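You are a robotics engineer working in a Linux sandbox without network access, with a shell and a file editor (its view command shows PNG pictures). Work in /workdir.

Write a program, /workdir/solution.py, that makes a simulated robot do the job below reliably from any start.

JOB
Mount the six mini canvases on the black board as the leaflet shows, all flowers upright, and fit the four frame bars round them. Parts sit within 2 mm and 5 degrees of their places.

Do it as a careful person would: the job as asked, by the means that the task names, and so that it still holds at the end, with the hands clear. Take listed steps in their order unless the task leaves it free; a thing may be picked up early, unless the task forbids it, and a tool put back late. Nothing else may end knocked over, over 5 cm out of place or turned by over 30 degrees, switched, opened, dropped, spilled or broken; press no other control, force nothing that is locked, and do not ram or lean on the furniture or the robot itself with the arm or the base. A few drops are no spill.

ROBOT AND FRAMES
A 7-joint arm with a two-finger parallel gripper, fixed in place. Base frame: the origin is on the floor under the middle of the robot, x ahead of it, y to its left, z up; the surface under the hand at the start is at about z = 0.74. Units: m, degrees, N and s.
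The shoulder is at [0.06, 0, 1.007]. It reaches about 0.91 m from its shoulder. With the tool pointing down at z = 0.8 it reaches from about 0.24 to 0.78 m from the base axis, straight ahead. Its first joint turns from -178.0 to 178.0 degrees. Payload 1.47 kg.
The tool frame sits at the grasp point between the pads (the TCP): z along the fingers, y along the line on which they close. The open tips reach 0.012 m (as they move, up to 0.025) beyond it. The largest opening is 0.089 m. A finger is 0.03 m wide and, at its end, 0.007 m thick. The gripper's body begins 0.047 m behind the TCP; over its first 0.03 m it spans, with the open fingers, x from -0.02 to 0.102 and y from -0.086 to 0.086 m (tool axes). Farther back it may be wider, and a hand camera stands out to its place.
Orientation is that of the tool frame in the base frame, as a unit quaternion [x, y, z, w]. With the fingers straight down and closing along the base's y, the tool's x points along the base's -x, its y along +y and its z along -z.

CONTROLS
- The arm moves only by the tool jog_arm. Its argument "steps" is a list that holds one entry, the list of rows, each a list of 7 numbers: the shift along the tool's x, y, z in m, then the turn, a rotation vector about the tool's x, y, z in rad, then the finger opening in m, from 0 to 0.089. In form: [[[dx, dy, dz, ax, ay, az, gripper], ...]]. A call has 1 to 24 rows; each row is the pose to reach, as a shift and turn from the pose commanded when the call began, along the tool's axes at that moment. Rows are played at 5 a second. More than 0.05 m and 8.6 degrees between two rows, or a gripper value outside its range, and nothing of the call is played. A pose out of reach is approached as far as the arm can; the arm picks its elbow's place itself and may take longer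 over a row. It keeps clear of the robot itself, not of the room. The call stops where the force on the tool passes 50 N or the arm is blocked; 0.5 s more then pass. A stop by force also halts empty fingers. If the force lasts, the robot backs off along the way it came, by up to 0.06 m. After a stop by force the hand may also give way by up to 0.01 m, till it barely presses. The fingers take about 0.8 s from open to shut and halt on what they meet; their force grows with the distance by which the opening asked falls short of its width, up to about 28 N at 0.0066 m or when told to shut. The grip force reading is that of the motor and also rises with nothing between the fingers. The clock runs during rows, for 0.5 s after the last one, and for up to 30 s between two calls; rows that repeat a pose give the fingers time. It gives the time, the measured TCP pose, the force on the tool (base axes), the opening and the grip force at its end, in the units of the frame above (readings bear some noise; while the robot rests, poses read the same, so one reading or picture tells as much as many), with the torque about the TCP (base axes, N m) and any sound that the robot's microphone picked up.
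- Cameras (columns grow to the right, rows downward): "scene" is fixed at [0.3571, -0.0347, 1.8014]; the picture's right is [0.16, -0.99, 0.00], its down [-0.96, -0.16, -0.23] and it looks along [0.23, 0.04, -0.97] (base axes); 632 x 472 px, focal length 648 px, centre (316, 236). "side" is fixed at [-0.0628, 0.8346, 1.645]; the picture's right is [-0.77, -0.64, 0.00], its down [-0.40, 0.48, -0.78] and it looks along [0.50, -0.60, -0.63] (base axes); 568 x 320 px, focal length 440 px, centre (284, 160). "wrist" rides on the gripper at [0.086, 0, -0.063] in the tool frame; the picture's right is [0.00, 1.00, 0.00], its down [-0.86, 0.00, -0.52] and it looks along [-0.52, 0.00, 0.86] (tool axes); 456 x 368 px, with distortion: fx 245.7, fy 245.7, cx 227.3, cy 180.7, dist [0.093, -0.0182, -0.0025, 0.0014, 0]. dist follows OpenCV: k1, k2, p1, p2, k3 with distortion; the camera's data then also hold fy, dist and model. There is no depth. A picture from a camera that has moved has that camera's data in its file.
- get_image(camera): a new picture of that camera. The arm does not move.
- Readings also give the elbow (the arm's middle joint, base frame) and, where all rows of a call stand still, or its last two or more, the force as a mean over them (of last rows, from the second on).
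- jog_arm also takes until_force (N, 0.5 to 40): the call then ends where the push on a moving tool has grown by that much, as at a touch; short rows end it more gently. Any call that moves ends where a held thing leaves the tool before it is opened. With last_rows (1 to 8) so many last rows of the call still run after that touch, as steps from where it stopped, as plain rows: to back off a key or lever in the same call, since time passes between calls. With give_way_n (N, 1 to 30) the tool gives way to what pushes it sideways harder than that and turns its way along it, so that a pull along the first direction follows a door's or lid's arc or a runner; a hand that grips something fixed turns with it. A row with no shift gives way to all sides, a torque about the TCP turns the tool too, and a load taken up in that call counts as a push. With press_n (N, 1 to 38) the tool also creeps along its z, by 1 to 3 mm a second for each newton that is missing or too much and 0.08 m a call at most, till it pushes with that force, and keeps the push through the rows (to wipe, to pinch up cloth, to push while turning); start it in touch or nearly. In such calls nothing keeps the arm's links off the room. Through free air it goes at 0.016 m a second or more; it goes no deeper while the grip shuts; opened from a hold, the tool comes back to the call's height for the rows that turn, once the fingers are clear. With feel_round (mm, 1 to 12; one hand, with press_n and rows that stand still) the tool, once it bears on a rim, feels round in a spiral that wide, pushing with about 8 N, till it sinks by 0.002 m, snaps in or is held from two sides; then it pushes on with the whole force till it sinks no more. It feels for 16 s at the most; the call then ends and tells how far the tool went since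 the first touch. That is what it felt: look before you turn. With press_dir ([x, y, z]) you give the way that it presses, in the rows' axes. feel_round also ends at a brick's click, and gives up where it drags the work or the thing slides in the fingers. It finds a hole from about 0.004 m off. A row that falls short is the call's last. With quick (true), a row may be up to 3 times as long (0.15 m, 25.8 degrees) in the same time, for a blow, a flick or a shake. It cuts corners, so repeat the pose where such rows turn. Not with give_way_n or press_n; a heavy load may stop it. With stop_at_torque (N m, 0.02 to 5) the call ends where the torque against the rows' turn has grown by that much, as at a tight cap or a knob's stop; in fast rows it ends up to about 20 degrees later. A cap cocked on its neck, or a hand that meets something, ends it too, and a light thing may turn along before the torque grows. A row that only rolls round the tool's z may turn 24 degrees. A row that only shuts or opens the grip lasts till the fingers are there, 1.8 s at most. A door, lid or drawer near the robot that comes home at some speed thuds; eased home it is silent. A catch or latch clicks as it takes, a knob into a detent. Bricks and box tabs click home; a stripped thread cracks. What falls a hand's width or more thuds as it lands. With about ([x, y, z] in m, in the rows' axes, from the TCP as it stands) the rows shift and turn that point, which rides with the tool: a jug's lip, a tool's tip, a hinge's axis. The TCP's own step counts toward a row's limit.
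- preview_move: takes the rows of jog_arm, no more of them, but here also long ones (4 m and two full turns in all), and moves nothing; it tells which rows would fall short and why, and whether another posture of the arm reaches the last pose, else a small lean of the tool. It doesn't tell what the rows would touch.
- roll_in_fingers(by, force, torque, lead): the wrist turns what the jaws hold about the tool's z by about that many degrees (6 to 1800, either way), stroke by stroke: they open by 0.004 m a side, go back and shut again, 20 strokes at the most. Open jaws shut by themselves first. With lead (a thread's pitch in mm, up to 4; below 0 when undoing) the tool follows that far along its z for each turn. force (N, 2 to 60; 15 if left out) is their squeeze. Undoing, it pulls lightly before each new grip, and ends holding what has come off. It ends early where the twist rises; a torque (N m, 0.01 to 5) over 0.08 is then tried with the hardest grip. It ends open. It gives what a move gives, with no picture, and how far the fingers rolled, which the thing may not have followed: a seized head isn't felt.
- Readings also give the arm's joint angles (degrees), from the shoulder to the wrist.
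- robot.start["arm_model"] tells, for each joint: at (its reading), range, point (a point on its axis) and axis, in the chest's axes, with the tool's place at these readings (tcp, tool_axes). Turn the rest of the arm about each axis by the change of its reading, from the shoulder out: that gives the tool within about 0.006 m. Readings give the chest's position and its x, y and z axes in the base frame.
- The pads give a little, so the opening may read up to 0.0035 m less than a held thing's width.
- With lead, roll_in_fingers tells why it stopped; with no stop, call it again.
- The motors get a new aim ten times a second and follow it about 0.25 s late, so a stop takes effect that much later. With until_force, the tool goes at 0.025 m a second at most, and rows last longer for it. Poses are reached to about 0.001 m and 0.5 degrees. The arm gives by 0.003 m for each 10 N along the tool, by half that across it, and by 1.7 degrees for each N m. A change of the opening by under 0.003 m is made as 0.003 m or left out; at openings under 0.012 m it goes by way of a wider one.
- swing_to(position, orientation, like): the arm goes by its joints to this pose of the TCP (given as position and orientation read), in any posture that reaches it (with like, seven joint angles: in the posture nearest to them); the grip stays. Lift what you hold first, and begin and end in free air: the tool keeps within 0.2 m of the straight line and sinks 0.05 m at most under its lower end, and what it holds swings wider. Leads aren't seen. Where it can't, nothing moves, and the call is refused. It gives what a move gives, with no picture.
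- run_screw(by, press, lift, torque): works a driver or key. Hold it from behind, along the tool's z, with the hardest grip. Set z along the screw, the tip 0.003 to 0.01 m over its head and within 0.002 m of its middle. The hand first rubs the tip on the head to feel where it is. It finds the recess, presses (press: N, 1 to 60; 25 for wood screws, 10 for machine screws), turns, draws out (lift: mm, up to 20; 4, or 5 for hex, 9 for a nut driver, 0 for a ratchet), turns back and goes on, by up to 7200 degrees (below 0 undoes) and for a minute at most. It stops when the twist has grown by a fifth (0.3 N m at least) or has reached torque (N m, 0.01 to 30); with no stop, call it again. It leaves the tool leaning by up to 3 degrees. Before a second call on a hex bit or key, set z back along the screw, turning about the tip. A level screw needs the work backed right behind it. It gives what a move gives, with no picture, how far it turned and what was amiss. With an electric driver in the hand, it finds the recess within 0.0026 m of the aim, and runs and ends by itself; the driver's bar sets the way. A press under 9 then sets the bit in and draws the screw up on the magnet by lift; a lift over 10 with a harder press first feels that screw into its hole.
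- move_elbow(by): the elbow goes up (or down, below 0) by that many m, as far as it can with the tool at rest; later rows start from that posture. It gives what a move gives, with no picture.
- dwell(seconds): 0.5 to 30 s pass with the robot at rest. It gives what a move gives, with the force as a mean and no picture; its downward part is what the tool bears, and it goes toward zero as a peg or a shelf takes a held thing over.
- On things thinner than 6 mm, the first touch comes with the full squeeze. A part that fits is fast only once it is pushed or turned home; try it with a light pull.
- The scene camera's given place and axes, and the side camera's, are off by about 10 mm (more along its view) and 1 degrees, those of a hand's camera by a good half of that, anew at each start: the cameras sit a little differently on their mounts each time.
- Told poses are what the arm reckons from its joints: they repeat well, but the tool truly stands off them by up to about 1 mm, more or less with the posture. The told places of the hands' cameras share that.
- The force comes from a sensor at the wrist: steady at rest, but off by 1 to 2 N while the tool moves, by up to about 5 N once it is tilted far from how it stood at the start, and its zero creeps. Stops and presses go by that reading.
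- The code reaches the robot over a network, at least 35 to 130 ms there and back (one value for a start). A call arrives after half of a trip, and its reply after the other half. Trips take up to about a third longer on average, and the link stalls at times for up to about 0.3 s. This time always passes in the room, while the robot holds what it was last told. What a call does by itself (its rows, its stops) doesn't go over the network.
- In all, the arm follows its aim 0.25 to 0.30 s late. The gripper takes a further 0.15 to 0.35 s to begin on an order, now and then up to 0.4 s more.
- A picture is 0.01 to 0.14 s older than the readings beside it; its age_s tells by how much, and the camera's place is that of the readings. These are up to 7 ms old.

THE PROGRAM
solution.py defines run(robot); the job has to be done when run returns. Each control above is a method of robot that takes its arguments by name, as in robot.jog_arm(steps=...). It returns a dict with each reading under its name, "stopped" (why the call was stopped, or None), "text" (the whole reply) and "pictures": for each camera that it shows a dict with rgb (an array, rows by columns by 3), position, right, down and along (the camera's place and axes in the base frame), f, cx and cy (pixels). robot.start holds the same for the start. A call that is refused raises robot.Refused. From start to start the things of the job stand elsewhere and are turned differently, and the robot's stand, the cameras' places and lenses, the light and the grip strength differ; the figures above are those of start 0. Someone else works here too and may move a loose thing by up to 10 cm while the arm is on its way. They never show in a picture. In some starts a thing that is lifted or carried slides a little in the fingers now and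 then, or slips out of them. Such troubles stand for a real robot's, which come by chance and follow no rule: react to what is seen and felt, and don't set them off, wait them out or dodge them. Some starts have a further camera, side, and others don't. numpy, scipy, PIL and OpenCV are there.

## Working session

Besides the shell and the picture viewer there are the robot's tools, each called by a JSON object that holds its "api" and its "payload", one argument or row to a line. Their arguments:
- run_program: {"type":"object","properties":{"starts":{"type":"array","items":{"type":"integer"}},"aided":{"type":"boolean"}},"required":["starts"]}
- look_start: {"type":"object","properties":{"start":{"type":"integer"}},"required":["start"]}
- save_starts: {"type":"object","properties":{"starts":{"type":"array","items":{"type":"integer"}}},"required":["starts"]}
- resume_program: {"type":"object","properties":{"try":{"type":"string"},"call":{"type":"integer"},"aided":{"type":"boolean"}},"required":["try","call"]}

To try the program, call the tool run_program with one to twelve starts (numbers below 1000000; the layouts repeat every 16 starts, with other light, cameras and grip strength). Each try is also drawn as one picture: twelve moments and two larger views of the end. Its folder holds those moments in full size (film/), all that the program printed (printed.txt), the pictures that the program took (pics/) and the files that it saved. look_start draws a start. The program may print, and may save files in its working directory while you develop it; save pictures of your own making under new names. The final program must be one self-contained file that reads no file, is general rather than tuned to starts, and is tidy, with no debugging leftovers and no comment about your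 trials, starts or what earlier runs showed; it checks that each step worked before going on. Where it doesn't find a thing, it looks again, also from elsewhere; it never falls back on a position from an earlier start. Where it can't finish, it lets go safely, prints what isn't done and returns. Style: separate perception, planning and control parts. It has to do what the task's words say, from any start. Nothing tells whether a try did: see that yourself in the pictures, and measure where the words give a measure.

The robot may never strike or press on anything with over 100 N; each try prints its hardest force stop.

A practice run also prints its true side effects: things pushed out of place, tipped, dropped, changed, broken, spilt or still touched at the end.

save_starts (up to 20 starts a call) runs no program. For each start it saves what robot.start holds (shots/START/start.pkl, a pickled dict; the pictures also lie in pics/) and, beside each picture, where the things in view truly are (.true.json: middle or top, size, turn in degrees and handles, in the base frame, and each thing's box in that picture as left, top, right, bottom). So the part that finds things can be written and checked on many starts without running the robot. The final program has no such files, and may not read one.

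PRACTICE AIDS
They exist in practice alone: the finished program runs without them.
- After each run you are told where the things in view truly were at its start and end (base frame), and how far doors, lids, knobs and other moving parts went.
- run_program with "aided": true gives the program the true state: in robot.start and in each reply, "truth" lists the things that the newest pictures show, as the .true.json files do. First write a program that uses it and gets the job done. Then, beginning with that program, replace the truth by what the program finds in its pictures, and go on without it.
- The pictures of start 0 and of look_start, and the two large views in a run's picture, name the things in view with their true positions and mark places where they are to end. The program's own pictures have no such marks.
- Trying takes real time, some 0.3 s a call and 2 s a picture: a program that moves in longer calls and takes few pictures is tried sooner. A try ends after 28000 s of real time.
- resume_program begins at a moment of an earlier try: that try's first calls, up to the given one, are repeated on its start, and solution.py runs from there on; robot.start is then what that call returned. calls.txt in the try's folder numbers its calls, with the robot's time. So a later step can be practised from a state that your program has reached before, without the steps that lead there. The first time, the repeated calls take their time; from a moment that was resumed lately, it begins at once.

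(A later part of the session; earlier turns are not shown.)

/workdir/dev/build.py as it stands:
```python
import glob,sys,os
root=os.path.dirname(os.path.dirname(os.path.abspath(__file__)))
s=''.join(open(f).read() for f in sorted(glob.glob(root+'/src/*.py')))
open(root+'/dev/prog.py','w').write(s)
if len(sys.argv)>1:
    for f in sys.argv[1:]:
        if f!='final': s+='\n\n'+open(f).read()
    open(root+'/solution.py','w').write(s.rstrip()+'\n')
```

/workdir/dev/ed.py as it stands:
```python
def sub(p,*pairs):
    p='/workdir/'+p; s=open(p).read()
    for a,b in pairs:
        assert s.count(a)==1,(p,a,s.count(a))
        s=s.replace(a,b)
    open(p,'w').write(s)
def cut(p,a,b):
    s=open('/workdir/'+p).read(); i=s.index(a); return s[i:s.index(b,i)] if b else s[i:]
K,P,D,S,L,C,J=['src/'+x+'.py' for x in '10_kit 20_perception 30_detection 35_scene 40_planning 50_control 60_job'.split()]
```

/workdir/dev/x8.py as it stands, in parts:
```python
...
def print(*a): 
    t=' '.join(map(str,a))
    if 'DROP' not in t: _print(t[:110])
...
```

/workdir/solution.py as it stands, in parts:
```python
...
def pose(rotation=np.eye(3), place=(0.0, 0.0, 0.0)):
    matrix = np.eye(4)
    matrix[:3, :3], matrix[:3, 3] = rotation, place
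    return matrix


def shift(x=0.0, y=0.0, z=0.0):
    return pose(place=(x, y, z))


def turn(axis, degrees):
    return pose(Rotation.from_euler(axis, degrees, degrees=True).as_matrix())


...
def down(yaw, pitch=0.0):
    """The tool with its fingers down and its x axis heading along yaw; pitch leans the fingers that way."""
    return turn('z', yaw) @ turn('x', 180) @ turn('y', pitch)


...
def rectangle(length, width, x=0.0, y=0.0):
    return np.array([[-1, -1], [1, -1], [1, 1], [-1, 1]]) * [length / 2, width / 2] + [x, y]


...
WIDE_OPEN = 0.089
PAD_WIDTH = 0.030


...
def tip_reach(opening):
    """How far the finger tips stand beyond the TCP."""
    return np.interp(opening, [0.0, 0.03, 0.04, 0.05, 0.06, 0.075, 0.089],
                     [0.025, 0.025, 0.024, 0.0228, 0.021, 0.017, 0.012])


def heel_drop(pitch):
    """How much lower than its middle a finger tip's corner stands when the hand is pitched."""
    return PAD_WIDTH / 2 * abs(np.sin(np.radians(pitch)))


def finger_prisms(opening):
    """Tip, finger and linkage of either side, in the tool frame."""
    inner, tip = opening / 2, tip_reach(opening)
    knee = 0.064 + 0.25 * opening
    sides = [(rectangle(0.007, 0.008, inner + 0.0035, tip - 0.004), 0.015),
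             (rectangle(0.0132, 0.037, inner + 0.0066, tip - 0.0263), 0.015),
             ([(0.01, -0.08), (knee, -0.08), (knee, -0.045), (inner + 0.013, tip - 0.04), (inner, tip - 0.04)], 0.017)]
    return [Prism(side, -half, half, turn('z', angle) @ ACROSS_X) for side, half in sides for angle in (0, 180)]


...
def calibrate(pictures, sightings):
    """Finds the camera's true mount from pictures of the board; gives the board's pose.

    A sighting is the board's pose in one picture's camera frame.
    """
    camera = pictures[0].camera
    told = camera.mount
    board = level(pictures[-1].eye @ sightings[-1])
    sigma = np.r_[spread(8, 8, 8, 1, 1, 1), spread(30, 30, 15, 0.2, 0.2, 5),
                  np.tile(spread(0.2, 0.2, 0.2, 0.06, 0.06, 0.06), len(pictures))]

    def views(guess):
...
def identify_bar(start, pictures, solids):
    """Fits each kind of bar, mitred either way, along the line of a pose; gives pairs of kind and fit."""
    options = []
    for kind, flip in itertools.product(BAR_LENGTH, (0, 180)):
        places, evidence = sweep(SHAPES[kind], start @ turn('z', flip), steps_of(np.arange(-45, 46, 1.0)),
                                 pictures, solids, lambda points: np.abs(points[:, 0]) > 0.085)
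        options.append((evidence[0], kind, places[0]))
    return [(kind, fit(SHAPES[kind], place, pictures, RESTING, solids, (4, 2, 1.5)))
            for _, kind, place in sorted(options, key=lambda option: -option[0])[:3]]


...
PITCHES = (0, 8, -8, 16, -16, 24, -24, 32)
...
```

```bash
cd /workdir/dev; python3 - <<'EOF'
from ed import *
sub(K,("PAD_WIDTH = 0.030\n","PAD_WIDTH, TIP_THICKNESS = 0.030, 0.007\n"),
 ('''def heel_drop(pitch):
    """How much lower than its middle a finger tip's corner stands when the hand is pitched."""
    return PAD_WIDTH / 2 * abs(np.sin(np.radians(pitch)))''',
  '''def heel_drop(pitch, width=PAD_WIDTH):
    """How much lower than its middle the corner of a tip of that width stands when the hand leans."""
    return width / 2 * abs(np.sin(np.radians(pitch)))'''),
 ("sides = [(rectangle(0.007, 0.008, inner + 0.0035, tip - 0.004), 0.015),\n             (rectangle(0.0132, 0.037, inner + 0.0066, tip - 0.0263), 0.015),",
  "sides = [(rectangle(TIP_THICKNESS, 0.008, inner + TIP_THICKNESS / 2, tip - 0.004), PAD_WIDTH / 2),\n             (rectangle(0.0132, 0.037, inner + 0.0066, tip - 0.0263), PAD_WIDTH / 2),"))
sub(L,("""        options = []
        for yaw, pitch, (axis, share) in itertools.product((0, 90, 180, 270), PITCHES, (('y', 1.0), ('x', 0.47))):
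            tool = spot @ shift(z=share * heel_drop(pitch)) @ down(yaw) @ turn(axis, pitch) @ shift(z=-tip_reach(0))
""","""        options, tip_widths = [], {'y': PAD_WIDTH, 'x': 2 * TIP_THICKNESS}
        for yaw, pitch, (axis, width) in itertools.product((0, 90, 180, 270), PITCHES, tip_widths.items()):
            tool = spot @ shift(z=heel_drop(pitch, width)) @ down(yaw) @ turn(axis, pitch) @ shift(z=-tip_reach(0))
"""))
sub(P,('''"""Finds the camera's true mount from pictures of the board; gives the board's pose.

    A sighting''','''"""Gives the camera's true mount, the board's pose, and whether the pictures of the board agree on them.

    A sighting'''))
EOF
python3 build.py final; cd ..; diff dev/final_v3.py solution.py; cp solution.py dev/final_v4.py; md5sum solution.py; awk 'length>120' solution.py | wc -l; python3 -c "import solution"
```

```text
263c263
< PAD_WIDTH = 0.030
---
> PAD_WIDTH, TIP_THICKNESS = 0.030, 0.007
279,281c279,281
< def heel_drop(pitch):
<     """How much lower than its middle a finger tip's corner stands when the hand is pitched."""
<     return PAD_WIDTH / 2 * abs(np.sin(np.radians(pitch)))
---
> def heel_drop(pitch, width=PAD_WIDTH):
>     """How much lower than its middle the corner of a tip of that width stands when the hand leans."""
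>     return width / 2 * abs(np.sin(np.radians(pitch)))
288,289c288,289
<     sides = [(rectangle(0.007, 0.008, inner + 0.0035, tip - 0.004), 0.015),
<              (rectangle(0.0132, 0.037, inner + 0.0066, tip - 0.0263), 0.015),
---
>     sides = [(rectangle(TIP_THICKNESS, 0.008, inner + TIP_THICKNESS / 2, tip - 0.004), PAD_WIDTH / 2),
>              (rectangle(0.0132, 0.037, inner + 0.0066, tip - 0.0263), PAD_WIDTH / 2),
610c610
<     """Finds the camera's true mount from pictures of the board; gives the board's pose.
---
>     """Gives the camera's true mount, the board's pose, and whether the pictures of the board agree on them.
1366,1368c1366,1368
<         options = []
<         for yaw, pitch, (axis, share) in itertools.product((0, 90, 180, 270), PITCHES, (('y', 1.0), ('x', 0.47))):
<             tool = spot @ shift(z=share * heel_drop(pitch)) @ down(yaw) @ turn(axis, pitch) @ shift(z=-tip_reach(0))
---
>         options, tip_widths = [], {'y': PAD_WIDTH, 'x': 2 * TIP_THICKNESS}
>         for yaw, pitch, (axis, width) in itertools.product((0, 90, 180, 270), PITCHES, tip_widths.items()):
>             tool = spot @ shift(z=heel_drop(pitch, width)) @ down(yaw) @ turn(axis, pitch) @ shift(z=-tip_reach(0))
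9b828f431e4471eba7a4cd4ec23f9635  solution.py
0
```

{"api": "run_program", "payload": {
  "starts": [400,401,402,403,404,405,406,407,408,409,410,411],
  "aided": false
}}

```text
start 400: the program ran to its end; ended at 564 s after 391 calls; force stops 0; side effects: none; picture: runs/043_start400/film.png
truly, at the start (base frame, m): backing board middle [0.604, 0.009, 0.753], turned -176.0 degrees; blue mini canvas middle [0.66, 0.301, 0.753], turned -88.0 degrees; teal mini canvas middle [0.516, 0.218, 0.753], turned -87.0 degrees; green mini canvas middle [0.657, 0.381, 0.753], turned -90.0 degrees; yellow mini canvas middle [0.551, 0.297, 0.753], turned -112.0 degrees; orange mini canvas middle [0.557, 0.378, 0.753], turned 90.0 degrees; pink mini canvas middle [0.699, 0.209, 0.753], turned -156.0 degrees; long frame bar middle [0.575, -0.179, 0.761], turned -176.0 degrees; short frame bar middle [0.606, -0.21, 0.761], turned -177.0 degrees; long frame bar middle [0.608, -0.26, 0.761], turned 3.0 degrees; short frame bar middle [0.593, -0.343, 0.76], turned -161.0 degrees; frame bar board middle [0.607, -0.235, 0.743], turned -87.0 degrees; red painting t-shirt middle [0.556, -0.528, 0.775], its own corners (two of the hem, then the upper outer ends) [[0.497, -0.553, 0.741], [0.547, -0.506, 0.741], [0.662, -0.539, 0.741], [0.581, -0.568, 0.741]], the middle of its top edge [0.572, -0.55, 0.817], 17% lying open
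truly, at the end (base frame, m): backing board middle [0.604, 0.009, 0.753], turned -176.0 degrees; blue mini canvas middle [0.673, -0.029, 0.765], turned -176.0 degrees; teal mini canvas middle [0.607, -0.034, 0.765], turned -176.0 degrees; green mini canvas middle [0.541, -0.038, 0.765], turned -176.0 degrees; yellow mini canvas middle [0.535, 0.048, 0.765], turned -176.0 degrees; orange mini canvas middle [0.601, 0.052, 0.765], turned -176.0 degrees; pink mini canvas middle [0.667, 0.056, 0.765], turned -175.0 degrees; long frame bar middle [0.61, -0.089, 0.769], turned -176.0 degrees; short frame bar middle [0.493, 0.002, 0.769], turned 94.0 degrees; long frame bar middle [0.597, 0.107, 0.769], turned 4.0 degrees; short frame bar middle [0.715, 0.017, 0.769], turned -86.0 degrees; frame bar board middle [0.607, -0.235, 0.743], turned -87.0 degrees; float frame leaflet middle [0.882, 0.054, 0.873], turned -91.0 degrees; mini canvas board middle [0.61, 0.299, 0.743], turned -88.0 degrees
Done: the six canvases and the four frame bars sit in their places.

start 401: the program ran to its end; ended at 609 s after 411 calls; force stops 0; side effects: none; picture: runs/043_start401/film.png
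truly, at the start (base frame, m): backing board middle [0.578, -0.009, 0.753], turned -170.0 degrees; blue mini canvas middle [0.669, 0.285, 0.753], turned -93.0 degrees; teal mini canvas middle [0.557, 0.184, 0.753], turned 63.0 degrees; green mini canvas middle [0.673, 0.365, 0.753], turned -95.0 degrees; yellow mini canvas middle [0.462, 0.299, 0.747], turned -103.0 degrees; orange mini canvas middle [0.573, 0.37, 0.753], turned 85.0 degrees; pink mini canvas middle [0.692, 0.199, 0.753], turned 116.0 degrees; long frame bar middle [0.542, -0.189, 0.761], turned 177.0 degrees; short frame bar middle [0.61, -0.233, 0.761], turned 179.0 degrees; long frame bar middle [0.609, -0.283, 0.761], turned -1.0 degrees; short frame bar middle [0.58, -0.327, 0.761], turned -179.0 degrees; mini canvas board middle [0.619, 0.288, 0.743], turned -93.0 degrees; yellow towel middle [0.585, 0.536, 0.762], its own corners [[0.529, 0.581, 0.741], [0.491, 0.496, 0.768], [0.517, 0.469, 0.741], [0.724, 0.474, 0.743]], 28% lying open
truly, at the end (base frame, m): backing board middle [0.579, -0.009, 0.753], turned -171.0 degrees; blue mini canvas middle [0.651, -0.04, 0.765], turned -170.0 degrees; teal mini canvas middle [0.586, -0.051, 0.765], turned -170.0 degrees; green mini canvas middle [0.521, -0.062, 0.765], turned -171.0 degrees; yellow mini canvas middle [0.507, 0.023, 0.765], turned -171.0 degrees; orange mini canvas middle [0.572, 0.034, 0.765], turned -171.0 degrees; pink mini canvas middle [0.637, 0.045, 0.765], turned -170.0 degrees; long frame bar middle [0.594, -0.106, 0.769], turned -171.0 degrees; short frame bar middle [0.469, -0.027, 0.769], turned 99.0 degrees; long frame bar middle [0.563, 0.088, 0.769], turned 9.0 degrees; short frame bar middle [0.688, 0.009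, 0.769], turned -81.0 degrees; frame bar board middle [0.61, -0.258, 0.743], turned -91.0 degrees; float frame leaflet middle [0.877, 0.003, 0.873], turned -86.0 degrees; mini canvas board middle [0.619, 0.288, 0.743], turned -93.0 degrees
Trying again: the short frame bar is no longer where it was.
Done: the six canvases and the four frame bars sit in their places.

start 402: the program ran to its end; ended at 578 s after 407 calls; force stops 0; side effects: none; picture: runs/043_start402/film.png
truly, at the start (base frame, m): backing board middle [0.619, -0.007, 0.753], turned -91.0 degrees; blue mini canvas middle [0.657, 0.28, 0.753], turned -88.0 degrees; teal mini canvas middle [0.559, 0.197, 0.753], turned 94.0 degrees; green mini canvas middle [0.654, 0.36, 0.753], turned -90.0 degrees; yellow mini canvas middle [0.557, 0.277, 0.753], turned -88.0 degrees; orange mini canvas middle [0.481, 0.353, 0.751], turned -60.0 degrees; pink mini canvas middle [0.659, 0.2, 0.753], turned 94.0 degrees; long frame bar middle [0.597, -0.186, 0.761], turned -179.0 degrees; short frame bar middle [0.597, -0.236, 0.761], turned -179.0 degrees; long frame bar middle [0.598, -0.286, 0.761], turned 1.0 degrees; short frame bar middle [0.599, -0.336, 0.761], turned 1.0 degrees; mini canvas board middle [0.607, 0.279, 0.743], turned -88.0 degrees; yellow towel middle [0.585, 0.536, 0.762], its own corners [[0.529, 0.581, 0.741], [0.491, 0.496, 0.768], [0.517, 0.469, 0.741], [0.724, 0.474, 0.743]], 28% lying open
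truly, at the end (base frame, m): backing board middle [0.617, -0.006, 0.753], turned -92.0 degrees; blue mini canvas middle [0.662, 0.059, 0.765], turned -92.0 degrees; teal mini canvas middle [0.66, -0.007, 0.765], turned -92.0 degrees; green mini canvas middle [0.658, -0.073, 0.765], turned -92.0 degrees; yellow mini canvas middle [0.572, -0.07, 0.765], turned -93.0 degrees; orange mini canvas middle [0.574, -0.004, 0.765], turned -92.0 degrees; pink mini canvas middle [0.577, 0.062, 0.765], turned -92.0 degrees; long frame bar middle [0.716, -0.009, 0.769], turned -92.0 degrees; short frame bar middle [0.613, -0.116, 0.769], turned 178.0 degrees; long frame bar middle [0.519, -0.002, 0.769], turned 88.0 degrees; short frame bar middle [0.621, 0.105, 0.769], turned -2.0 degrees; frame bar board middle [0.598, -0.261, 0.743], turned -89.0 degrees; float frame leaflet middle [0.871, -0.005, 0.873], turned -93.0 degrees; mini canvas board middle [0.607, 0.279, 0.743], turned -88.0 degrees
Trying again: a move ended early (stopped in row 1: the held thing left the tool).
Done: the six canvases and the four frame bars sit in their places.

start 403: the program ran to its end; ended at 668 s after 453 calls; force stops 0; side effects: none; picture: runs/043_start403/film.png
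truly, at the start (base frame, m): backing board middle [0.513, -0.045, 0.753], turned 17.0 degrees; blue mini canvas middle [0.655, 0.24, 0.753], turned -90.0 degrees; teal mini canvas middle [0.547, 0.141, 0.753], turned 106.0 degrees; green mini canvas middle [0.655, 0.32, 0.753], turned -92.0 degrees; yellow mini canvas middle [0.555, 0.24, 0.753], turned -90.0 degrees; orange mini canvas middle [0.537, 0.325, 0.753], turned -149.0 degrees; pink mini canvas middle [0.707, 0.143, 0.752], turned -163.0 degrees; long frame bar middle [0.602, -0.246, 0.761], turned 173.0 degrees; short frame bar middle [0.596, -0.296, 0.761], turned 173.0 degrees; long frame bar middle [0.59, -0.345, 0.761], turned -7.0 degrees; short frame bar middle [0.628, -0.409, 0.761], turned 11.0 degrees; frame bar board middle [0.593, -0.321, 0.743], turned -97.0 degrees; red painting t-shirt middle [0.556, -0.578, 0.775], its own corners (two of the hem, then the upper outer ends) [[0.497, -0.603, 0.741], [0.547, -0.556, 0.741], [0.662, -0.589, 0.741], [0.581, -0.618, 0.741]], the middle of its top edge [0.572, -0.6, 0.817], 17% lying open
truly, at the end (base frame, m): backing board middle [0.513, -0.045, 0.753], turned 17.0 degrees; blue mini canvas middle [0.589, -0.067, 0.765], turned -164.0 degrees; teal mini canvas middle [0.526, -0.086, 0.765], turned -163.0 degrees; green mini canvas middle [0.462, -0.104, 0.765], turned -164.0 degrees; yellow mini canvas middle [0.438, -0.022, 0.765], turned -164.0 degrees; orange mini canvas middle [0.501, -0.004, 0.765], turned -163.0 degrees; pink mini canvas middle [0.564, 0.016, 0.765], turned -164.0 degrees; long frame bar middle [0.541, -0.139, 0.769], turned -163.0 degrees; short frame bar middle [0.407, -0.077, 0.769], turned 106.0 degrees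; long frame bar middle [0.485, 0.049, 0.769], turned 17.0 degrees; short frame bar middle [0.619, -0.013, 0.769], turned -73.0 degrees; frame bar board middle [0.593, -0.321, 0.743], turned -97.0 degrees; float frame leaflet middle [0.89, -0.039, 0.873], turned -89.0 degrees; mini canvas board middle [0.605, 0.24, 0.743], turned -90.0 degrees
Trying again: a move ended early (stopped in row 12: the held thing left the tool).
Done: the six canvases and the four frame bars sit in their places.

start 404: the program ran to its end; ended at 612 s after 408 calls; force stops 0; side effects: none; picture: runs/043_start404/film.png
truly, at the start (base frame, m): backing board middle [0.526, 0.022, 0.753], turned -1.0 degrees; blue mini canvas middle [0.655, 0.29, 0.753], turned -90.0 degrees; teal mini canvas middle [0.543, 0.197, 0.753], turned 114.0 degrees; green mini canvas middle [0.616, 0.384, 0.753], turned 112.0 degrees; yellow mini canvas middle [0.555, 0.29, 0.753], turned -90.0 degrees; orange mini canvas middle [0.463, 0.361, 0.747], turned -150.0 degrees; pink mini canvas middle [0.704, 0.2, 0.753], turned -9.0 degrees; long frame bar middle [0.605, -0.172, 0.761], turned 176.0 degrees; short frame bar middle [0.563, -0.224, 0.761], turned -1.0 degrees; long frame bar middle [0.599, -0.272, 0.761], turned -4.0 degrees; short frame bar middle [0.596, -0.322, 0.761], turned -4.0 degrees; frame bar board middle [0.6, -0.247, 0.743], turned -94.0 degrees; red painting t-shirt middle [0.556, -0.528, 0.775], its own corners (two of the hem, then the upper outer ends) [[0.497, -0.553, 0.741], [0.547, -0.506, 0.741], [0.662, -0.539, 0.741], [0.581, -0.568, 0.741]], the middle of its top edge [0.572, -0.55, 0.817], 17% lying open
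truly, at the end (base frame, m): backing board middle [0.524, 0.022, 0.753], turned -1.0 degrees; blue mini canvas middle [0.459, 0.066, 0.765], turned -1.0 degrees; teal mini canvas middle [0.525, 0.065, 0.765], turned -1.0 degrees; green mini canvas middle [0.592, 0.064, 0.765], turned -1.0 degrees; yellow mini canvas middle [0.589, -0.023, 0.765], turned -1.0 degrees; orange mini canvas middle [0.523, -0.021, 0.765], turned -1.0 degrees; pink mini canvas middle [0.457, -0.02, 0.765], turned -1.0 degrees; long frame bar middle [0.522, -0.077, 0.769], turned 179.0 degrees; short frame bar middle [0.413, 0.024, 0.769], turned 89.0 degrees; long frame bar middle [0.526, 0.12, 0.769], turned -1.0 degrees; short frame bar middle [0.635, 0.02, 0.769], turned -91.0 degrees; frame bar board middle [0.6, -0.247, 0.743], turned -94.0 degrees; float frame leaflet middle [0.869, 0.037, 0.873], turned -88.0 degrees; mini canvas board middle [0.605, 0.29, 0.743], turned -90.0 degrees
Trying again: the teal canvas is no longer where it was.
Done: the six canvases and the four frame bars sit in their places.

start 405: the program ran to its end; ended at 571 s after 386 calls; force stops 0; side effects: none; picture: runs/043_start405/film.png
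truly, at the start (base frame, m): backing board middle [0.608, 0.002, 0.753], turned -92.0 degrees; blue mini canvas middle [0.655, 0.29, 0.753], turned -90.0 degrees; teal mini canvas middle [0.548, 0.19, 0.753], turned -100.0 degrees; green mini canvas middle [0.655, 0.37, 0.753], turned -92.0 degrees; yellow mini canvas middle [0.464, 0.344, 0.747], turned -175.0 degrees; orange mini canvas middle [0.551, 0.353, 0.753], turned -89.0 degrees; pink mini canvas middle [0.672, 0.18, 0.753], turned -115.0 degrees; long frame bar middle [0.6, -0.191, 0.761], turned 175.0 degrees; short frame bar middle [0.595, -0.24, 0.761], turned 175.0 degrees; long frame bar middle [0.591, -0.29, 0.761], turned -5.0 degrees; short frame bar middle [0.629, -0.347, 0.761], turned -16.0 degrees; mini canvas board middle [0.605, 0.29, 0.743], turned -90.0 degrees
truly, at the end (base frame, m): backing board middle [0.608, 0.002, 0.753], turned -92.0 degrees; blue mini canvas middle [0.653, 0.067, 0.765], turned -92.0 degrees; teal mini canvas middle [0.651, 0.001, 0.765], turned -92.0 degrees; green mini canvas middle [0.649, -0.065, 0.765], turned -92.0 degrees; yellow mini canvas middle [0.563, -0.062, 0.765], turned -92.0 degrees; orange mini canvas middle [0.565, 0.003, 0.765], turned -92.0 degrees; pink mini canvas middle [0.567, 0.07, 0.765], turned -92.0 degrees; long frame bar middle [0.706, -0.001, 0.769], turned -92.0 degrees; short frame bar middle [0.605, -0.109, 0.769], turned 179.0 degrees; long frame bar middle [0.51, 0.005, 0.769], turned 89.0 degrees; short frame bar middle [0.612, 0.113, 0.769], turned -2.0 degrees; frame bar board middle [0.593, -0.265, 0.743], turned -95.0 degrees; float frame leaflet middle [0.883, 0.028, 0.873], turned -86.0 degrees; mini canvas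 board middle [0.605, 0.29, 0.743], turned -90.0 degrees
Trying again: the yellow canvas is no longer where it was.
Done: the six canvases and the four frame bars sit in their places.

start 406: the program ran to its end; ended at 553 s after 359 calls; force stops 0; side effects: none; picture: runs/043_start406/film.png
truly, at the start (base frame, m): backing board middle [0.678, -0.054, 0.753], turned -91.0 degrees; blue mini canvas middle [0.689, 0.209, 0.753], turned -171.0 degrees; teal mini canvas middle [0.555, 0.136, 0.753], turned 130.0 degrees; green mini canvas middle [0.712, 0.314, 0.753], turned -95.0 degrees; yellow mini canvas middle [0.583, 0.231, 0.753], turned 82.0 degrees; orange mini canvas middle [0.613, 0.319, 0.753], turned 85.0 degrees; pink mini canvas middle [0.762, 0.118, 0.751], turned 70.0 degrees; long frame bar middle [0.643, -0.254, 0.761], turned -173.0 degrees; short frame bar middle [0.675, -0.288, 0.761], turned -173.0 degrees; long frame bar middle [0.655, -0.353, 0.761], turned 7.0 degrees; short frame bar middle [0.661, -0.403, 0.761], turned 7.0 degrees; mini canvas board middle [0.658, 0.237, 0.743], turned -93.0 degrees; yellow towel middle [0.635, 0.486, 0.762], its own corners [[0.579, 0.53, 0.741], [0.541, 0.446, 0.768], [0.567, 0.419, 0.741], [0.775, 0.424, 0.743]], 28% lying open
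truly, at the end (base frame, m): backing board middle [0.677, -0.054, 0.753], turned -91.0 degrees; blue mini canvas middle [0.722, 0.012, 0.765], turned -92.0 degrees; teal mini canvas middle [0.72, -0.055, 0.765], turned -91.0 degrees; green mini canvas middle [0.719, -0.121, 0.765], turned -92.0 degrees; yellow mini canvas middle [0.633, -0.118, 0.765], turned -92.0 degrees; orange mini canvas middle [0.634, -0.052, 0.765], turned -91.0 degrees; pink mini canvas middle [0.636, 0.014, 0.765], turned -91.0 degrees; long frame bar middle [0.579, -0.051, 0.769], turned 89.0 degrees; short frame bar middle [0.674, -0.165, 0.769], turned 179.0 degrees; long frame bar middle [0.776, -0.056, 0.769], turned -92.0 degrees; short frame bar middle [0.68, 0.058, 0.769], turned -1.0 degrees; frame bar board middle [0.652, -0.329, 0.743], turned -83.0 degrees; float frame leaflet middle [0.932, -0.012, 0.873], turned -90.0 degrees; mini canvas board middle [0.658, 0.237, 0.743], turned -93.0 degrees
Done: the six canvases and the four frame bars sit in their places.

start 407: the program ran to its end; ended at 569 s after 400 calls; force stops 0; side effects: none; picture: runs/043_start407/film.png
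truly, at the start (base frame, m): backing board middle [0.658, 0.004, 0.753], turned 86.0 degrees; blue mini canvas middle [0.655, 0.29, 0.753], turned -90.0 degrees; teal mini canvas middle [0.55, 0.184, 0.753], turned -51.0 degrees; green mini canvas middle [0.655, 0.37, 0.753], turned -92.0 degrees; yellow mini canvas middle [0.555, 0.29, 0.753], turned -90.0 degrees; orange mini canvas middle [0.555, 0.37, 0.753], turned 88.0 degrees; pink mini canvas middle [0.661, 0.18, 0.753], turned 104.0 degrees; long frame bar middle [0.594, -0.176, 0.761], turned 179.0 degrees; short frame bar middle [0.593, -0.226, 0.761], turned 179.0 degrees; long frame bar middle [0.592, -0.276, 0.761], turned -1.0 degrees; short frame bar middle [0.591, -0.326, 0.761], turned -1.0 degrees; frame bar board middle [0.593, -0.251, 0.743], turned -91.0 degrees
truly, at the end (base frame, m): backing board middle [0.658, 0.003, 0.753], turned 87.0 degrees; blue mini canvas middle [0.704, 0.066, 0.765], turned -93.0 degrees; teal mini canvas middle [0.7, 0.0, 0.765], turned -94.0 degrees; green mini canvas middle [0.696, -0.066, 0.765], turned -93.0 degrees; yellow mini canvas middle [0.61, -0.06, 0.765], turned -94.0 degrees; orange mini canvas middle [0.614, 0.006, 0.765], turned -93.0 degrees; pink mini canvas middle [0.618, 0.072, 0.765], turned -93.0 degrees; long frame bar middle [0.559, 0.008, 0.769], turned 87.0 degrees; short frame bar middle [0.651, -0.107, 0.769], turned 177.0 degrees; long frame bar middle [0.756, -0.003, 0.769], turned -93.0 degrees; short frame bar middle [0.665, 0.114, 0.769], turned -4.0 degrees; frame bar board middle [0.592, -0.251, 0.743], turned -91.0 degrees; float frame leaflet middle [0.894, 0.026, 0.873], turned -88.0 degrees; mini canvas board middle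 [0.605, 0.29, 0.743], turned -90.0 degrees
Done: the six canvases and the four frame bars sit in their places.

start 408: the program ran to its end; ended at 540 s after 368 calls; force stops 0; side effects: none; picture: runs/043_start408/film.png
truly, at the start (base frame, m): backing board middle [0.59, -0.035, 0.753], turned -96.0 degrees; blue mini canvas middle [0.705, 0.24, 0.753], turned -90.0 degrees; teal mini canvas middle [0.626, 0.178, 0.753], turned -170.0 degrees; green mini canvas middle [0.705, 0.32, 0.753], turned -92.0 degrees; yellow mini canvas middle [0.511, 0.24, 0.747], turned 173.0 degrees; orange mini canvas middle [0.602, 0.293, 0.753], turned 65.0 degrees; pink mini canvas middle [0.739, 0.164, 0.753], turned 113.0 degrees; long frame bar middle [0.667, -0.215, 0.761], turned -13.0 degrees; short frame bar middle [0.665, -0.275, 0.761], turned -180.0 degrees; long frame bar middle [0.665, -0.325, 0.761], turned 0.0 degrees; short frame bar middle [0.665, -0.375, 0.761], turned 0.0 degrees
truly, at the end (base frame, m): backing board middle [0.59, -0.035, 0.753], turned -96.0 degrees; blue mini canvas middle [0.64, 0.027, 0.765], turned -96.0 degrees; teal mini canvas middle [0.633, -0.039, 0.765], turned -96.0 degrees; green mini canvas middle [0.627, -0.105, 0.765], turned -96.0 degrees; yellow mini canvas middle [0.541, -0.096, 0.765], turned -96.0 degrees; orange mini canvas middle [0.547, -0.03, 0.765], turned -96.0 degrees; pink mini canvas middle [0.554, 0.036, 0.765], turned -96.0 degrees; long frame bar middle [0.493, -0.025, 0.769], turned 85.0 degrees; short frame bar middle [0.58, -0.145, 0.769], turned 174.0 degrees; long frame bar middle [0.688, -0.044, 0.769], turned -96.0 degrees; short frame bar middle [0.602, 0.076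, 0.769], turned -6.0 degrees; frame bar board middle [0.665, -0.3, 0.743], turned -90.0 degrees; float frame leaflet middle [0.943, -0.04, 0.873], turned -92.0 degrees; mini canvas board middle [0.655, 0.24, 0.743], turned -90.0 degrees
Done: the six canvases and the four frame bars sit in their places.

start 409: the program ran to its end; ended at 648 s after 428 calls; force stops 0; side effects: none; picture: runs/043_start409/film.png
truly, at the start (base frame, m): backing board middle [0.54, 0.071, 0.753], turned -13.0 degrees; blue mini canvas middle [0.655, 0.34, 0.753], turned -90.0 degrees; teal mini canvas middle [0.555, 0.26, 0.753], turned 92.0 degrees; green mini canvas middle [0.655, 0.42, 0.753], turned -92.0 degrees; yellow mini canvas middle [0.555, 0.34, 0.753], turned -90.0 degrees; orange mini canvas middle [0.475, 0.419, 0.75], turned 82.0 degrees; pink mini canvas middle [0.655, 0.26, 0.753], turned 92.0 degrees; long frame bar middle [0.508, -0.074, 0.751], turned 174.0 degrees; short frame bar middle [0.615, -0.175, 0.761], turned -180.0 degrees; long frame bar middle [0.615, -0.225, 0.761], turned 0.0 degrees; short frame bar middle [0.615, -0.275, 0.761], turned 0.0 degrees
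truly, at the end (base frame, m): backing board middle [0.54, 0.072, 0.753], turned -13.0 degrees; blue mini canvas middle [0.485, 0.128, 0.765], turned -13.0 degrees; teal mini canvas middle [0.549, 0.113, 0.765], turned -13.0 degrees; green mini canvas middle [0.614, 0.098, 0.765], turned -13.0 degrees; yellow mini canvas middle [0.594, 0.015, 0.765], turned -13.0 degrees; orange mini canvas middle [0.53, 0.03, 0.765], turned -13.0 degrees; pink mini canvas middle [0.466, 0.045, 0.765], turned -13.0 degrees; long frame bar middle [0.518, -0.024, 0.769], turned 167.0 degrees; short frame bar middle [0.648, 0.047, 0.769], turned -103.0 degrees; long frame bar middle [0.562, 0.167, 0.769], turned -13.0 degrees; short frame bar middle [0.431, 0.096, 0.769], turned 77.0 degrees; frame bar board middle [0.615, -0.2, 0.743], turned -90.0 degrees; float frame leaflet middle [0.88, 0.045, 0.873], turned -86.0 degrees; mini canvas board middle [0.605, 0.34, 0.743], turned -90.0 degrees
Done: the six canvases and the four frame bars sit in their places.

start 410: the program ran to its end; ended at 665 s after 441 calls; force stops 0; side effects: none; picture: runs/043_start410/film.png
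truly, at the start (base frame, m): backing board middle [0.68, 0.004, 0.753], turned -177.0 degrees; blue mini canvas middle [0.705, 0.29, 0.753], turned -90.0 degrees; teal mini canvas middle [0.585, 0.201, 0.753], turned -158.0 degrees; green mini canvas middle [0.705, 0.37, 0.753], turned -92.0 degrees; yellow mini canvas middle [0.613, 0.301, 0.753], turned 83.0 degrees; orange mini canvas middle [0.558, 0.384, 0.753], turned 179.0 degrees; pink mini canvas middle [0.662, 0.205, 0.753], turned -5.0 degrees; long frame bar middle [0.659, -0.189, 0.761], turned 179.0 degrees; short frame bar middle [0.658, -0.239, 0.761], turned 179.0 degrees; long frame bar middle [0.658, -0.289, 0.761], turned -1.0 degrees; short frame bar middle [0.657, -0.339, 0.761], turned -1.0 degrees; mini canvas board middle [0.655, 0.29, 0.743], turned -90.0 degrees
truly, at the end (base frame, m): backing board middle [0.654, 0.003, 0.753], turned -176.0 degrees; blue mini canvas middle [0.723, -0.035, 0.765], turned -175.0 degrees; teal mini canvas middle [0.657, -0.039, 0.765], turned -176.0 degrees; green mini canvas middle [0.591, -0.044, 0.765], turned -176.0 degrees; yellow mini canvas middle [0.585, 0.041, 0.765], turned -176.0 degrees; orange mini canvas middle [0.65, 0.046, 0.765], turned -176.0 degrees; pink mini canvas middle [0.717, 0.051, 0.765], turned -176.0 degrees; long frame bar middle [0.661, -0.094, 0.769], turned -176.0 degrees; short frame bar middle [0.543, -0.005, 0.769], turned 94.0 degrees; long frame bar middle [0.646, 0.101, 0.769], turned 4.0 degrees; short frame bar middle [0.764, 0.012, 0.769], turned -86.0 degrees; frame bar board middle [0.658, -0.264, 0.743], turned -91.0 degrees; float frame leaflet middle [0.932, -0.04, 0.873], turned -94.0 degrees; mini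 canvas board middle [0.655, 0.29, 0.743], turned -90.0 degrees
Trying again: the short frame bar does not seem to sit in its place.
Done: the six canvases and the four frame bars sit in their places.

start 411: the program ran to its end; ended at 623 s after 411 calls; force stops 0; side effects: none; picture: runs/043_start411/film.png
truly, at the start (base frame, m): backing board middle [0.615, -0.04, 0.753], turned -90.0 degrees; blue mini canvas middle [0.641, 0.241, 0.753], turned -17.0 degrees; teal mini canvas middle [0.594, 0.136, 0.753], turned -14.0 degrees; green mini canvas middle [0.655, 0.32, 0.753], turned -92.0 degrees; yellow mini canvas middle [0.555, 0.24, 0.753], turned -90.0 degrees; orange mini canvas middle [0.565, 0.319, 0.753], turned 178.0 degrees; pink mini canvas middle [0.715, 0.145, 0.752], turned 154.0 degrees; long frame bar middle [0.523, -0.203, 0.761], turned 171.0 degrees; short frame bar middle [0.613, -0.272, 0.761], turned -178.0 degrees; long frame bar middle [0.615, -0.322, 0.761], turned 2.0 degrees; short frame bar middle [0.694, -0.367, 0.761], turned 172.0 degrees; frame bar board middle [0.614, -0.297, 0.743], turned -88.0 degrees
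truly, at the end (base frame, m): backing board middle [0.615, -0.04, 0.753], turned -90.0 degrees; blue mini canvas middle [0.657, 0.027, 0.765], turned -90.0 degrees; teal mini canvas middle [0.657, -0.039, 0.765], turned -90.0 degrees; green mini canvas middle [0.658, -0.106, 0.765], turned -90.0 degrees; yellow mini canvas middle [0.571, -0.106, 0.765], turned -90.0 degrees; orange mini canvas middle [0.571, -0.039, 0.765], turned -90.0 degrees; pink mini canvas middle [0.571, 0.026, 0.765], turned -90.0 degrees; long frame bar middle [0.516, -0.04, 0.769], turned 90.0 degrees; short frame bar middle [0.615, -0.151, 0.769], turned -180.0 degrees; long frame bar middle [0.712, -0.039, 0.769], turned -90.0 degrees; short frame bar middle [0.614, 0.072, 0.769], turned 0.0 degrees; frame bar board middle [0.614, -0.297, 0.743], turned -88.0 degrees; float frame leaflet middle [0.881, -0.069, 0.873], turned -90.0 degrees; mini canvas board middle [0.605, 0.24, 0.743], turned -90.0 degrees
Trying again: a move ended early (stopped in row 1: the held thing left the tool).
Done: the six canvases and the four frame bars sit in their places.
```

```bash
cd /workdir; ls runs/043_start400 runs/043_start400/film; cat > dev/meas043.py <<'EOF'
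import numpy as np
# board, blue, teal, green, yellow, orange, pink, long, short, long, short : x y z yaw (end truth as reported)
T = {
400:"604 9 753 -176;673 -29 765 -176;607 -34 765 -176;541 -38 765 -176;535 48 765 -176;601 52 765 -176;667 56 765 -175;610 -89 769 -176;493 2 769 94;597 107 769 4;715 17 769 -86",
401:"579 -9 753 -171;651 -40 765 -170;586 -51 765 -170;521 -62 765 -171;507 23 765 -171;572 34 765 -171;637 45 765 -170;594 -106 769 -171;469 -27 769 99;563 88 769 9;688 9 769 -81",
402:"617 -6 753 -92;662 59 765 -92;660 -7 765 -92;658 -73 765 -92;572 -70 765 -93;574 -4 765 -92;577 62 765 -92;716 -9 769 -92;613 -116 769 178;519 -2 769 88;621 105 769 -2",
403:"513 -45 753 17;589 -67 765 -164;526 -86 765 -163;462 -104 765 -164;438 -22 765 -164;501 -4 765 -163;564 16 765 -164;541 -139 769 -163;407 -77 769 106;485 49 769 17;619 -13 769 -73",
404:"524 22 753 -1;459 66 765 -1;525 65 765 -1;592 64 765 -1;589 -23 765 -1;523 -21 765 -1;457 -20 765 -1;522 -77 769 179;413 24 769 89;526 120 769 -1;635 20 769 -91",
405:"608 2 753 -92;653 67 765 -92;651 1 765 -92;649 -65 765 -92;563 -62 765 -92;565 3 765 -92;567 70 765 -92;706 -1 769 -92;605 -109 769 179;510 5 769 89;612 113 769 -2",
406:"677 -54 753 -91;722 12 765 -92;720 -55 765 -91;719 -121 765 -92;633 -118 765 -92;634 -52 765 -91;636 14 765 -91;579 -51 769 89;674 -165 769 179;776 -56 769 -92;680 58 769 -1",
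407:"658 3 753 87;704 66 765 -93;700 0 765 -94;696 -66 765 -93;610 -60 765 -94;614 6 765 -93;618 72 765 -93;559 8 769 87;651 -107 769 177;756 -3 769 -93;665 114 769 -4",
408:"590 -35 753 -96;640 27 765 -96;633 -39 765 -96;627 -105 765 -96;541 -96 765 -96;547 -30 765 -96;554 36 765 -96;493 -25 769 85;580 -145 769 174;688 -44 769 -96;602 76 769 -6",
409:"540 72 753 -13;485 128 765 -13;549 113 765 -13;614 98 765 -13;594 15 765 -13;530 30 765 -13;466 45 765 -13;518 -24 769 167;648 47 769 -103;562 167 769 -13;431 96 769 77",
410:"654 3 753 -176;723 -35 765 -175;657 -39 765 -176;591 -44 765 -176;585 41 765 -176;650 46 765 -176;717 51 765 -176;661 -94 769 -176;543 -5 769 94;646 101 769 4;764 12 769 -86",
411:"615 -40 753 -90;657 27 765 -90;657 -39 765 -90;658 -106 765 -90;571 -106 765 -90;571 -39 765 -90;571 26 765 -90;516 -40 769 90;615 -151 769 -180;712 -39 769 -90;614 72 769 0",
}
wrap=lambda a:(a+180)%360-180
C=[(-66,43),(0,43),(66,43),(66,-43),(0,-43),(-66,-43)]
for s,t in T.items():
    r=np.array([[float(v) for v in p.split()] for p in t.split(';')])
    b=r[0]; yaw=b[3]+180*(abs(wrap(r[1,3]-b[3]))>90)
    c,sn=np.cos(np.radians(yaw)),np.sin(np.radians(yaw))
    loc=(r[1:,:2]-b[:2])@np.array([[c,-sn],[sn,c]]); ang=wrap(r[1:,3]-yaw)
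    d=[np.hypot(*(loc[i]-C[i])) for i in range(6)]; a=[abs(x) for x in ang[:6]]; seats=set()
    for i,k in zip(range(6,10),'lsls'):
        opts={0:(0,98),180:(0,-98)} if k=='l' else {90:(-111,0),-90:(111,0)}
        o=min(opts,key=lambda o:np.hypot(*(loc[i]-opts[o]))); seats.add(o)
        d.append(np.hypot(*(loc[i]-opts[o]))); a.append(abs(wrap(ang[i]-o)))
    print(s,'worst %.1f mm %.0f deg'%(max(d),max(a)),'heights',set(r[1:7,2]),set(r[7:,2]),'bar seats',len(seats),'flipped vs board frame',yaw!=b[3])
EOF
python3 dev/meas043.py
```

```text
runs/043_start400:
calls.txt
film
film.png
pics
printed.txt
solution.py

runs/043_start400/film:
00_0s.png
01_30s.png
02_52s.png
03_103s.png
04_134s.png
05_172s.png
06_208s.png
07_264s.png
08_330s.png
09_406s.png
10_477s.png
11_564s.png
400 worst 0.9 mm 1 deg heights {np.float64(765.0)} {np.float64(769.0)} bar seats 4 flipped vs board frame False
401 worst 1.3 mm 1 deg heights {np.float64(765.0)} {np.float64(769.0)} bar seats 4 flipped vs board frame False
402 worst 1.1 mm 1 deg heights {np.float64(765.0)} {np.float64(769.0)} bar seats 4 flipped vs board frame False
403 worst 1.5 mm 1 deg heights {np.float64(765.0)} {np.float64(769.0)} bar seats 4 flipped vs board frame True
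404 worst 1.3 mm 0 deg heights {np.float64(765.0)} {np.float64(769.0)} bar seats 4 flipped vs board frame False
405 worst 0.9 mm 1 deg heights {np.float64(765.0)} {np.float64(769.0)} bar seats 4 flipped vs board frame False
406 worst 1.5 mm 1 deg heights {np.float64(765.0)} {np.float64(769.0)} bar seats 4 flipped vs board frame False
407 worst 1.7 mm 1 deg heights {np.float64(765.0)} {np.float64(769.0)} bar seats 4 flipped vs board frame True
408 worst 1.6 mm 1 deg heights {np.float64(765.0)} {np.float64(769.0)} bar seats 4 flipped vs board frame False
409 worst 1.3 mm 0 deg heights {np.float64(765.0)} {np.float64(769.0)} bar seats 4 flipped vs board frame False
410 worst 1.5 mm 1 deg heights {np.float64(765.0)} {np.float64(769.0)} bar seats 4 flipped vs board frame False
411 worst 1.4 mm 0 deg heights {np.float64(765.0)} {np.float64(769.0)} bar seats 4 flipped vs board frame False
```

View /workdir/runs/043_start403/film.png

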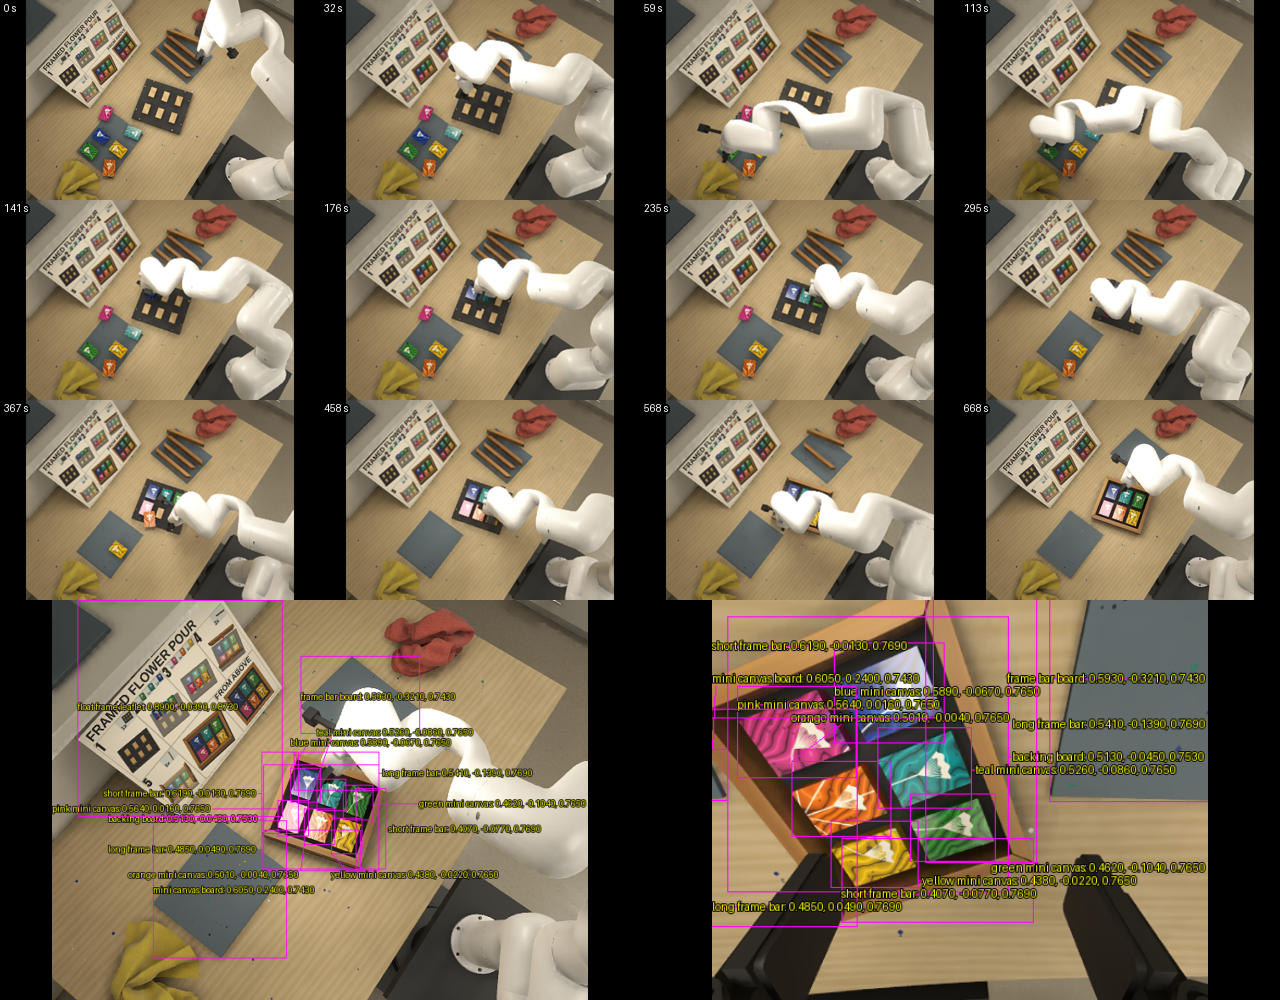

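```bash
cd /workdir; cat >> dev/meas043.py <<'EOF'
print('--- board yaw refined within its rounding, from the four bars')
for s,t in T.items():
    r=np.array([[float(v) for v in p.split()] for p in t.split(';')])
    b=r[0]; yaw0=b[3]+180*(abs(wrap(r[1,3]-b[3]))>90); best=None
    for dy in np.linspace(-.5,.5,21):
        yaw=yaw0+dy; c,sn=np.cos(np.radians(yaw)),np.sin(np.radians(yaw))
        loc=(r[1:,:2]-b[:2])@np.array([[c,-sn],[sn,c]])
        e=[min(np.hypot(*(loc[i]-o)) for o in ([(0,98),(0,-98)] if k=='l' else [(111,0),(-111,0)])) for i,k in zip(range(6,10),'lsls')]
        if best is None or np.sum(np.square(e))<best[0]: best=(np.sum(np.square(e)),e,[np.hypot(*(loc[i]-C[i])) for i in range(6)])
    print(s,'canvases max %.1f  bars max %.1f'%(max(best[2]),max(best[1])))
EOF
python3 dev/meas043.py | sed -n '13,$p'; ls runs/043_start407/pics | head -30; ls runs/043_start407/pics | wc -l
python3 - <<'EOF'
from PIL import Image
import glob
a=sorted(glob.glob('/workdir/runs/043_start407/pics/*wrist*.png'))
b=sorted(glob.glob('/workdir/runs/043_start403/pics/*wrist*.png'))
print(a[:8])
ims=[Image.open(p).convert('RGB') for p in (a[1],a[5],b[1],b[5])]
W,H=684,552
s=Image.new('RGB',(2*W,2*H))
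for i,im in enumerate(ims): s.paste(im.resize((W,H),Image.LANCZOS),((i%2)*W,(i//2)*H))
s.save('/workdir/view/board_sym.png')
EOF
```

```text
--- board yaw refined within its rounding, from the four bars
400 canvases max 0.6  bars max 0.6
401 canvases max 1.0  bars max 0.7
402 canvases max 0.8  bars max 1.2
403 canvases max 1.2  bars max 0.3
404 canvases max 1.2  bars max 1.0
405 canvases max 0.7  bars max 0.5
406 canvases max 1.2  bars max 1.2
407 canvases max 1.2  bars max 1.5
408 canvases max 1.1  bars max 1.2
409 canvases max 1.2  bars max 1.0
410 canvases max 1.1  bars max 0.9
411 canvases max 1.6  bars max 1.2
000_scene.json
000_scene.png
000_side.json
000_side.png
000_wrist.json
000_wrist.png
002_wrist.json
002_wrist.png
005_wrist.json
005_wrist.png
011_wrist.json
011_wrist.png
018_wrist.json
018_wrist.png
020_wrist.json
020_wrist.png
023_wrist.json
023_wrist.png
025_wrist.json
025_wrist.png
028_wrist.json
028_wrist.png
030_wrist.json
030_wrist.png
032_wrist.json
032_wrist.png
035_wrist.json
035_wrist.png
037_wrist.json
037_wrist.png
180
['/workdir/runs/043_start407/pics/000_wrist.png', '/workdir/runs/043_start407/pics/002_wrist.png', '/workdir/runs/043_start407/pics/005_wrist.png', '/workdir/runs/043_start407/pics/011_wrist.png', '/workdir/runs/043_start407/pics/018_wrist.png', '/workdir/runs/043_start407/pics/020_wrist.png', '/workdir/runs/043_start407/pics/023_wrist.png', '/workdir/runs/043_start407/pics/025_wrist.png']
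```

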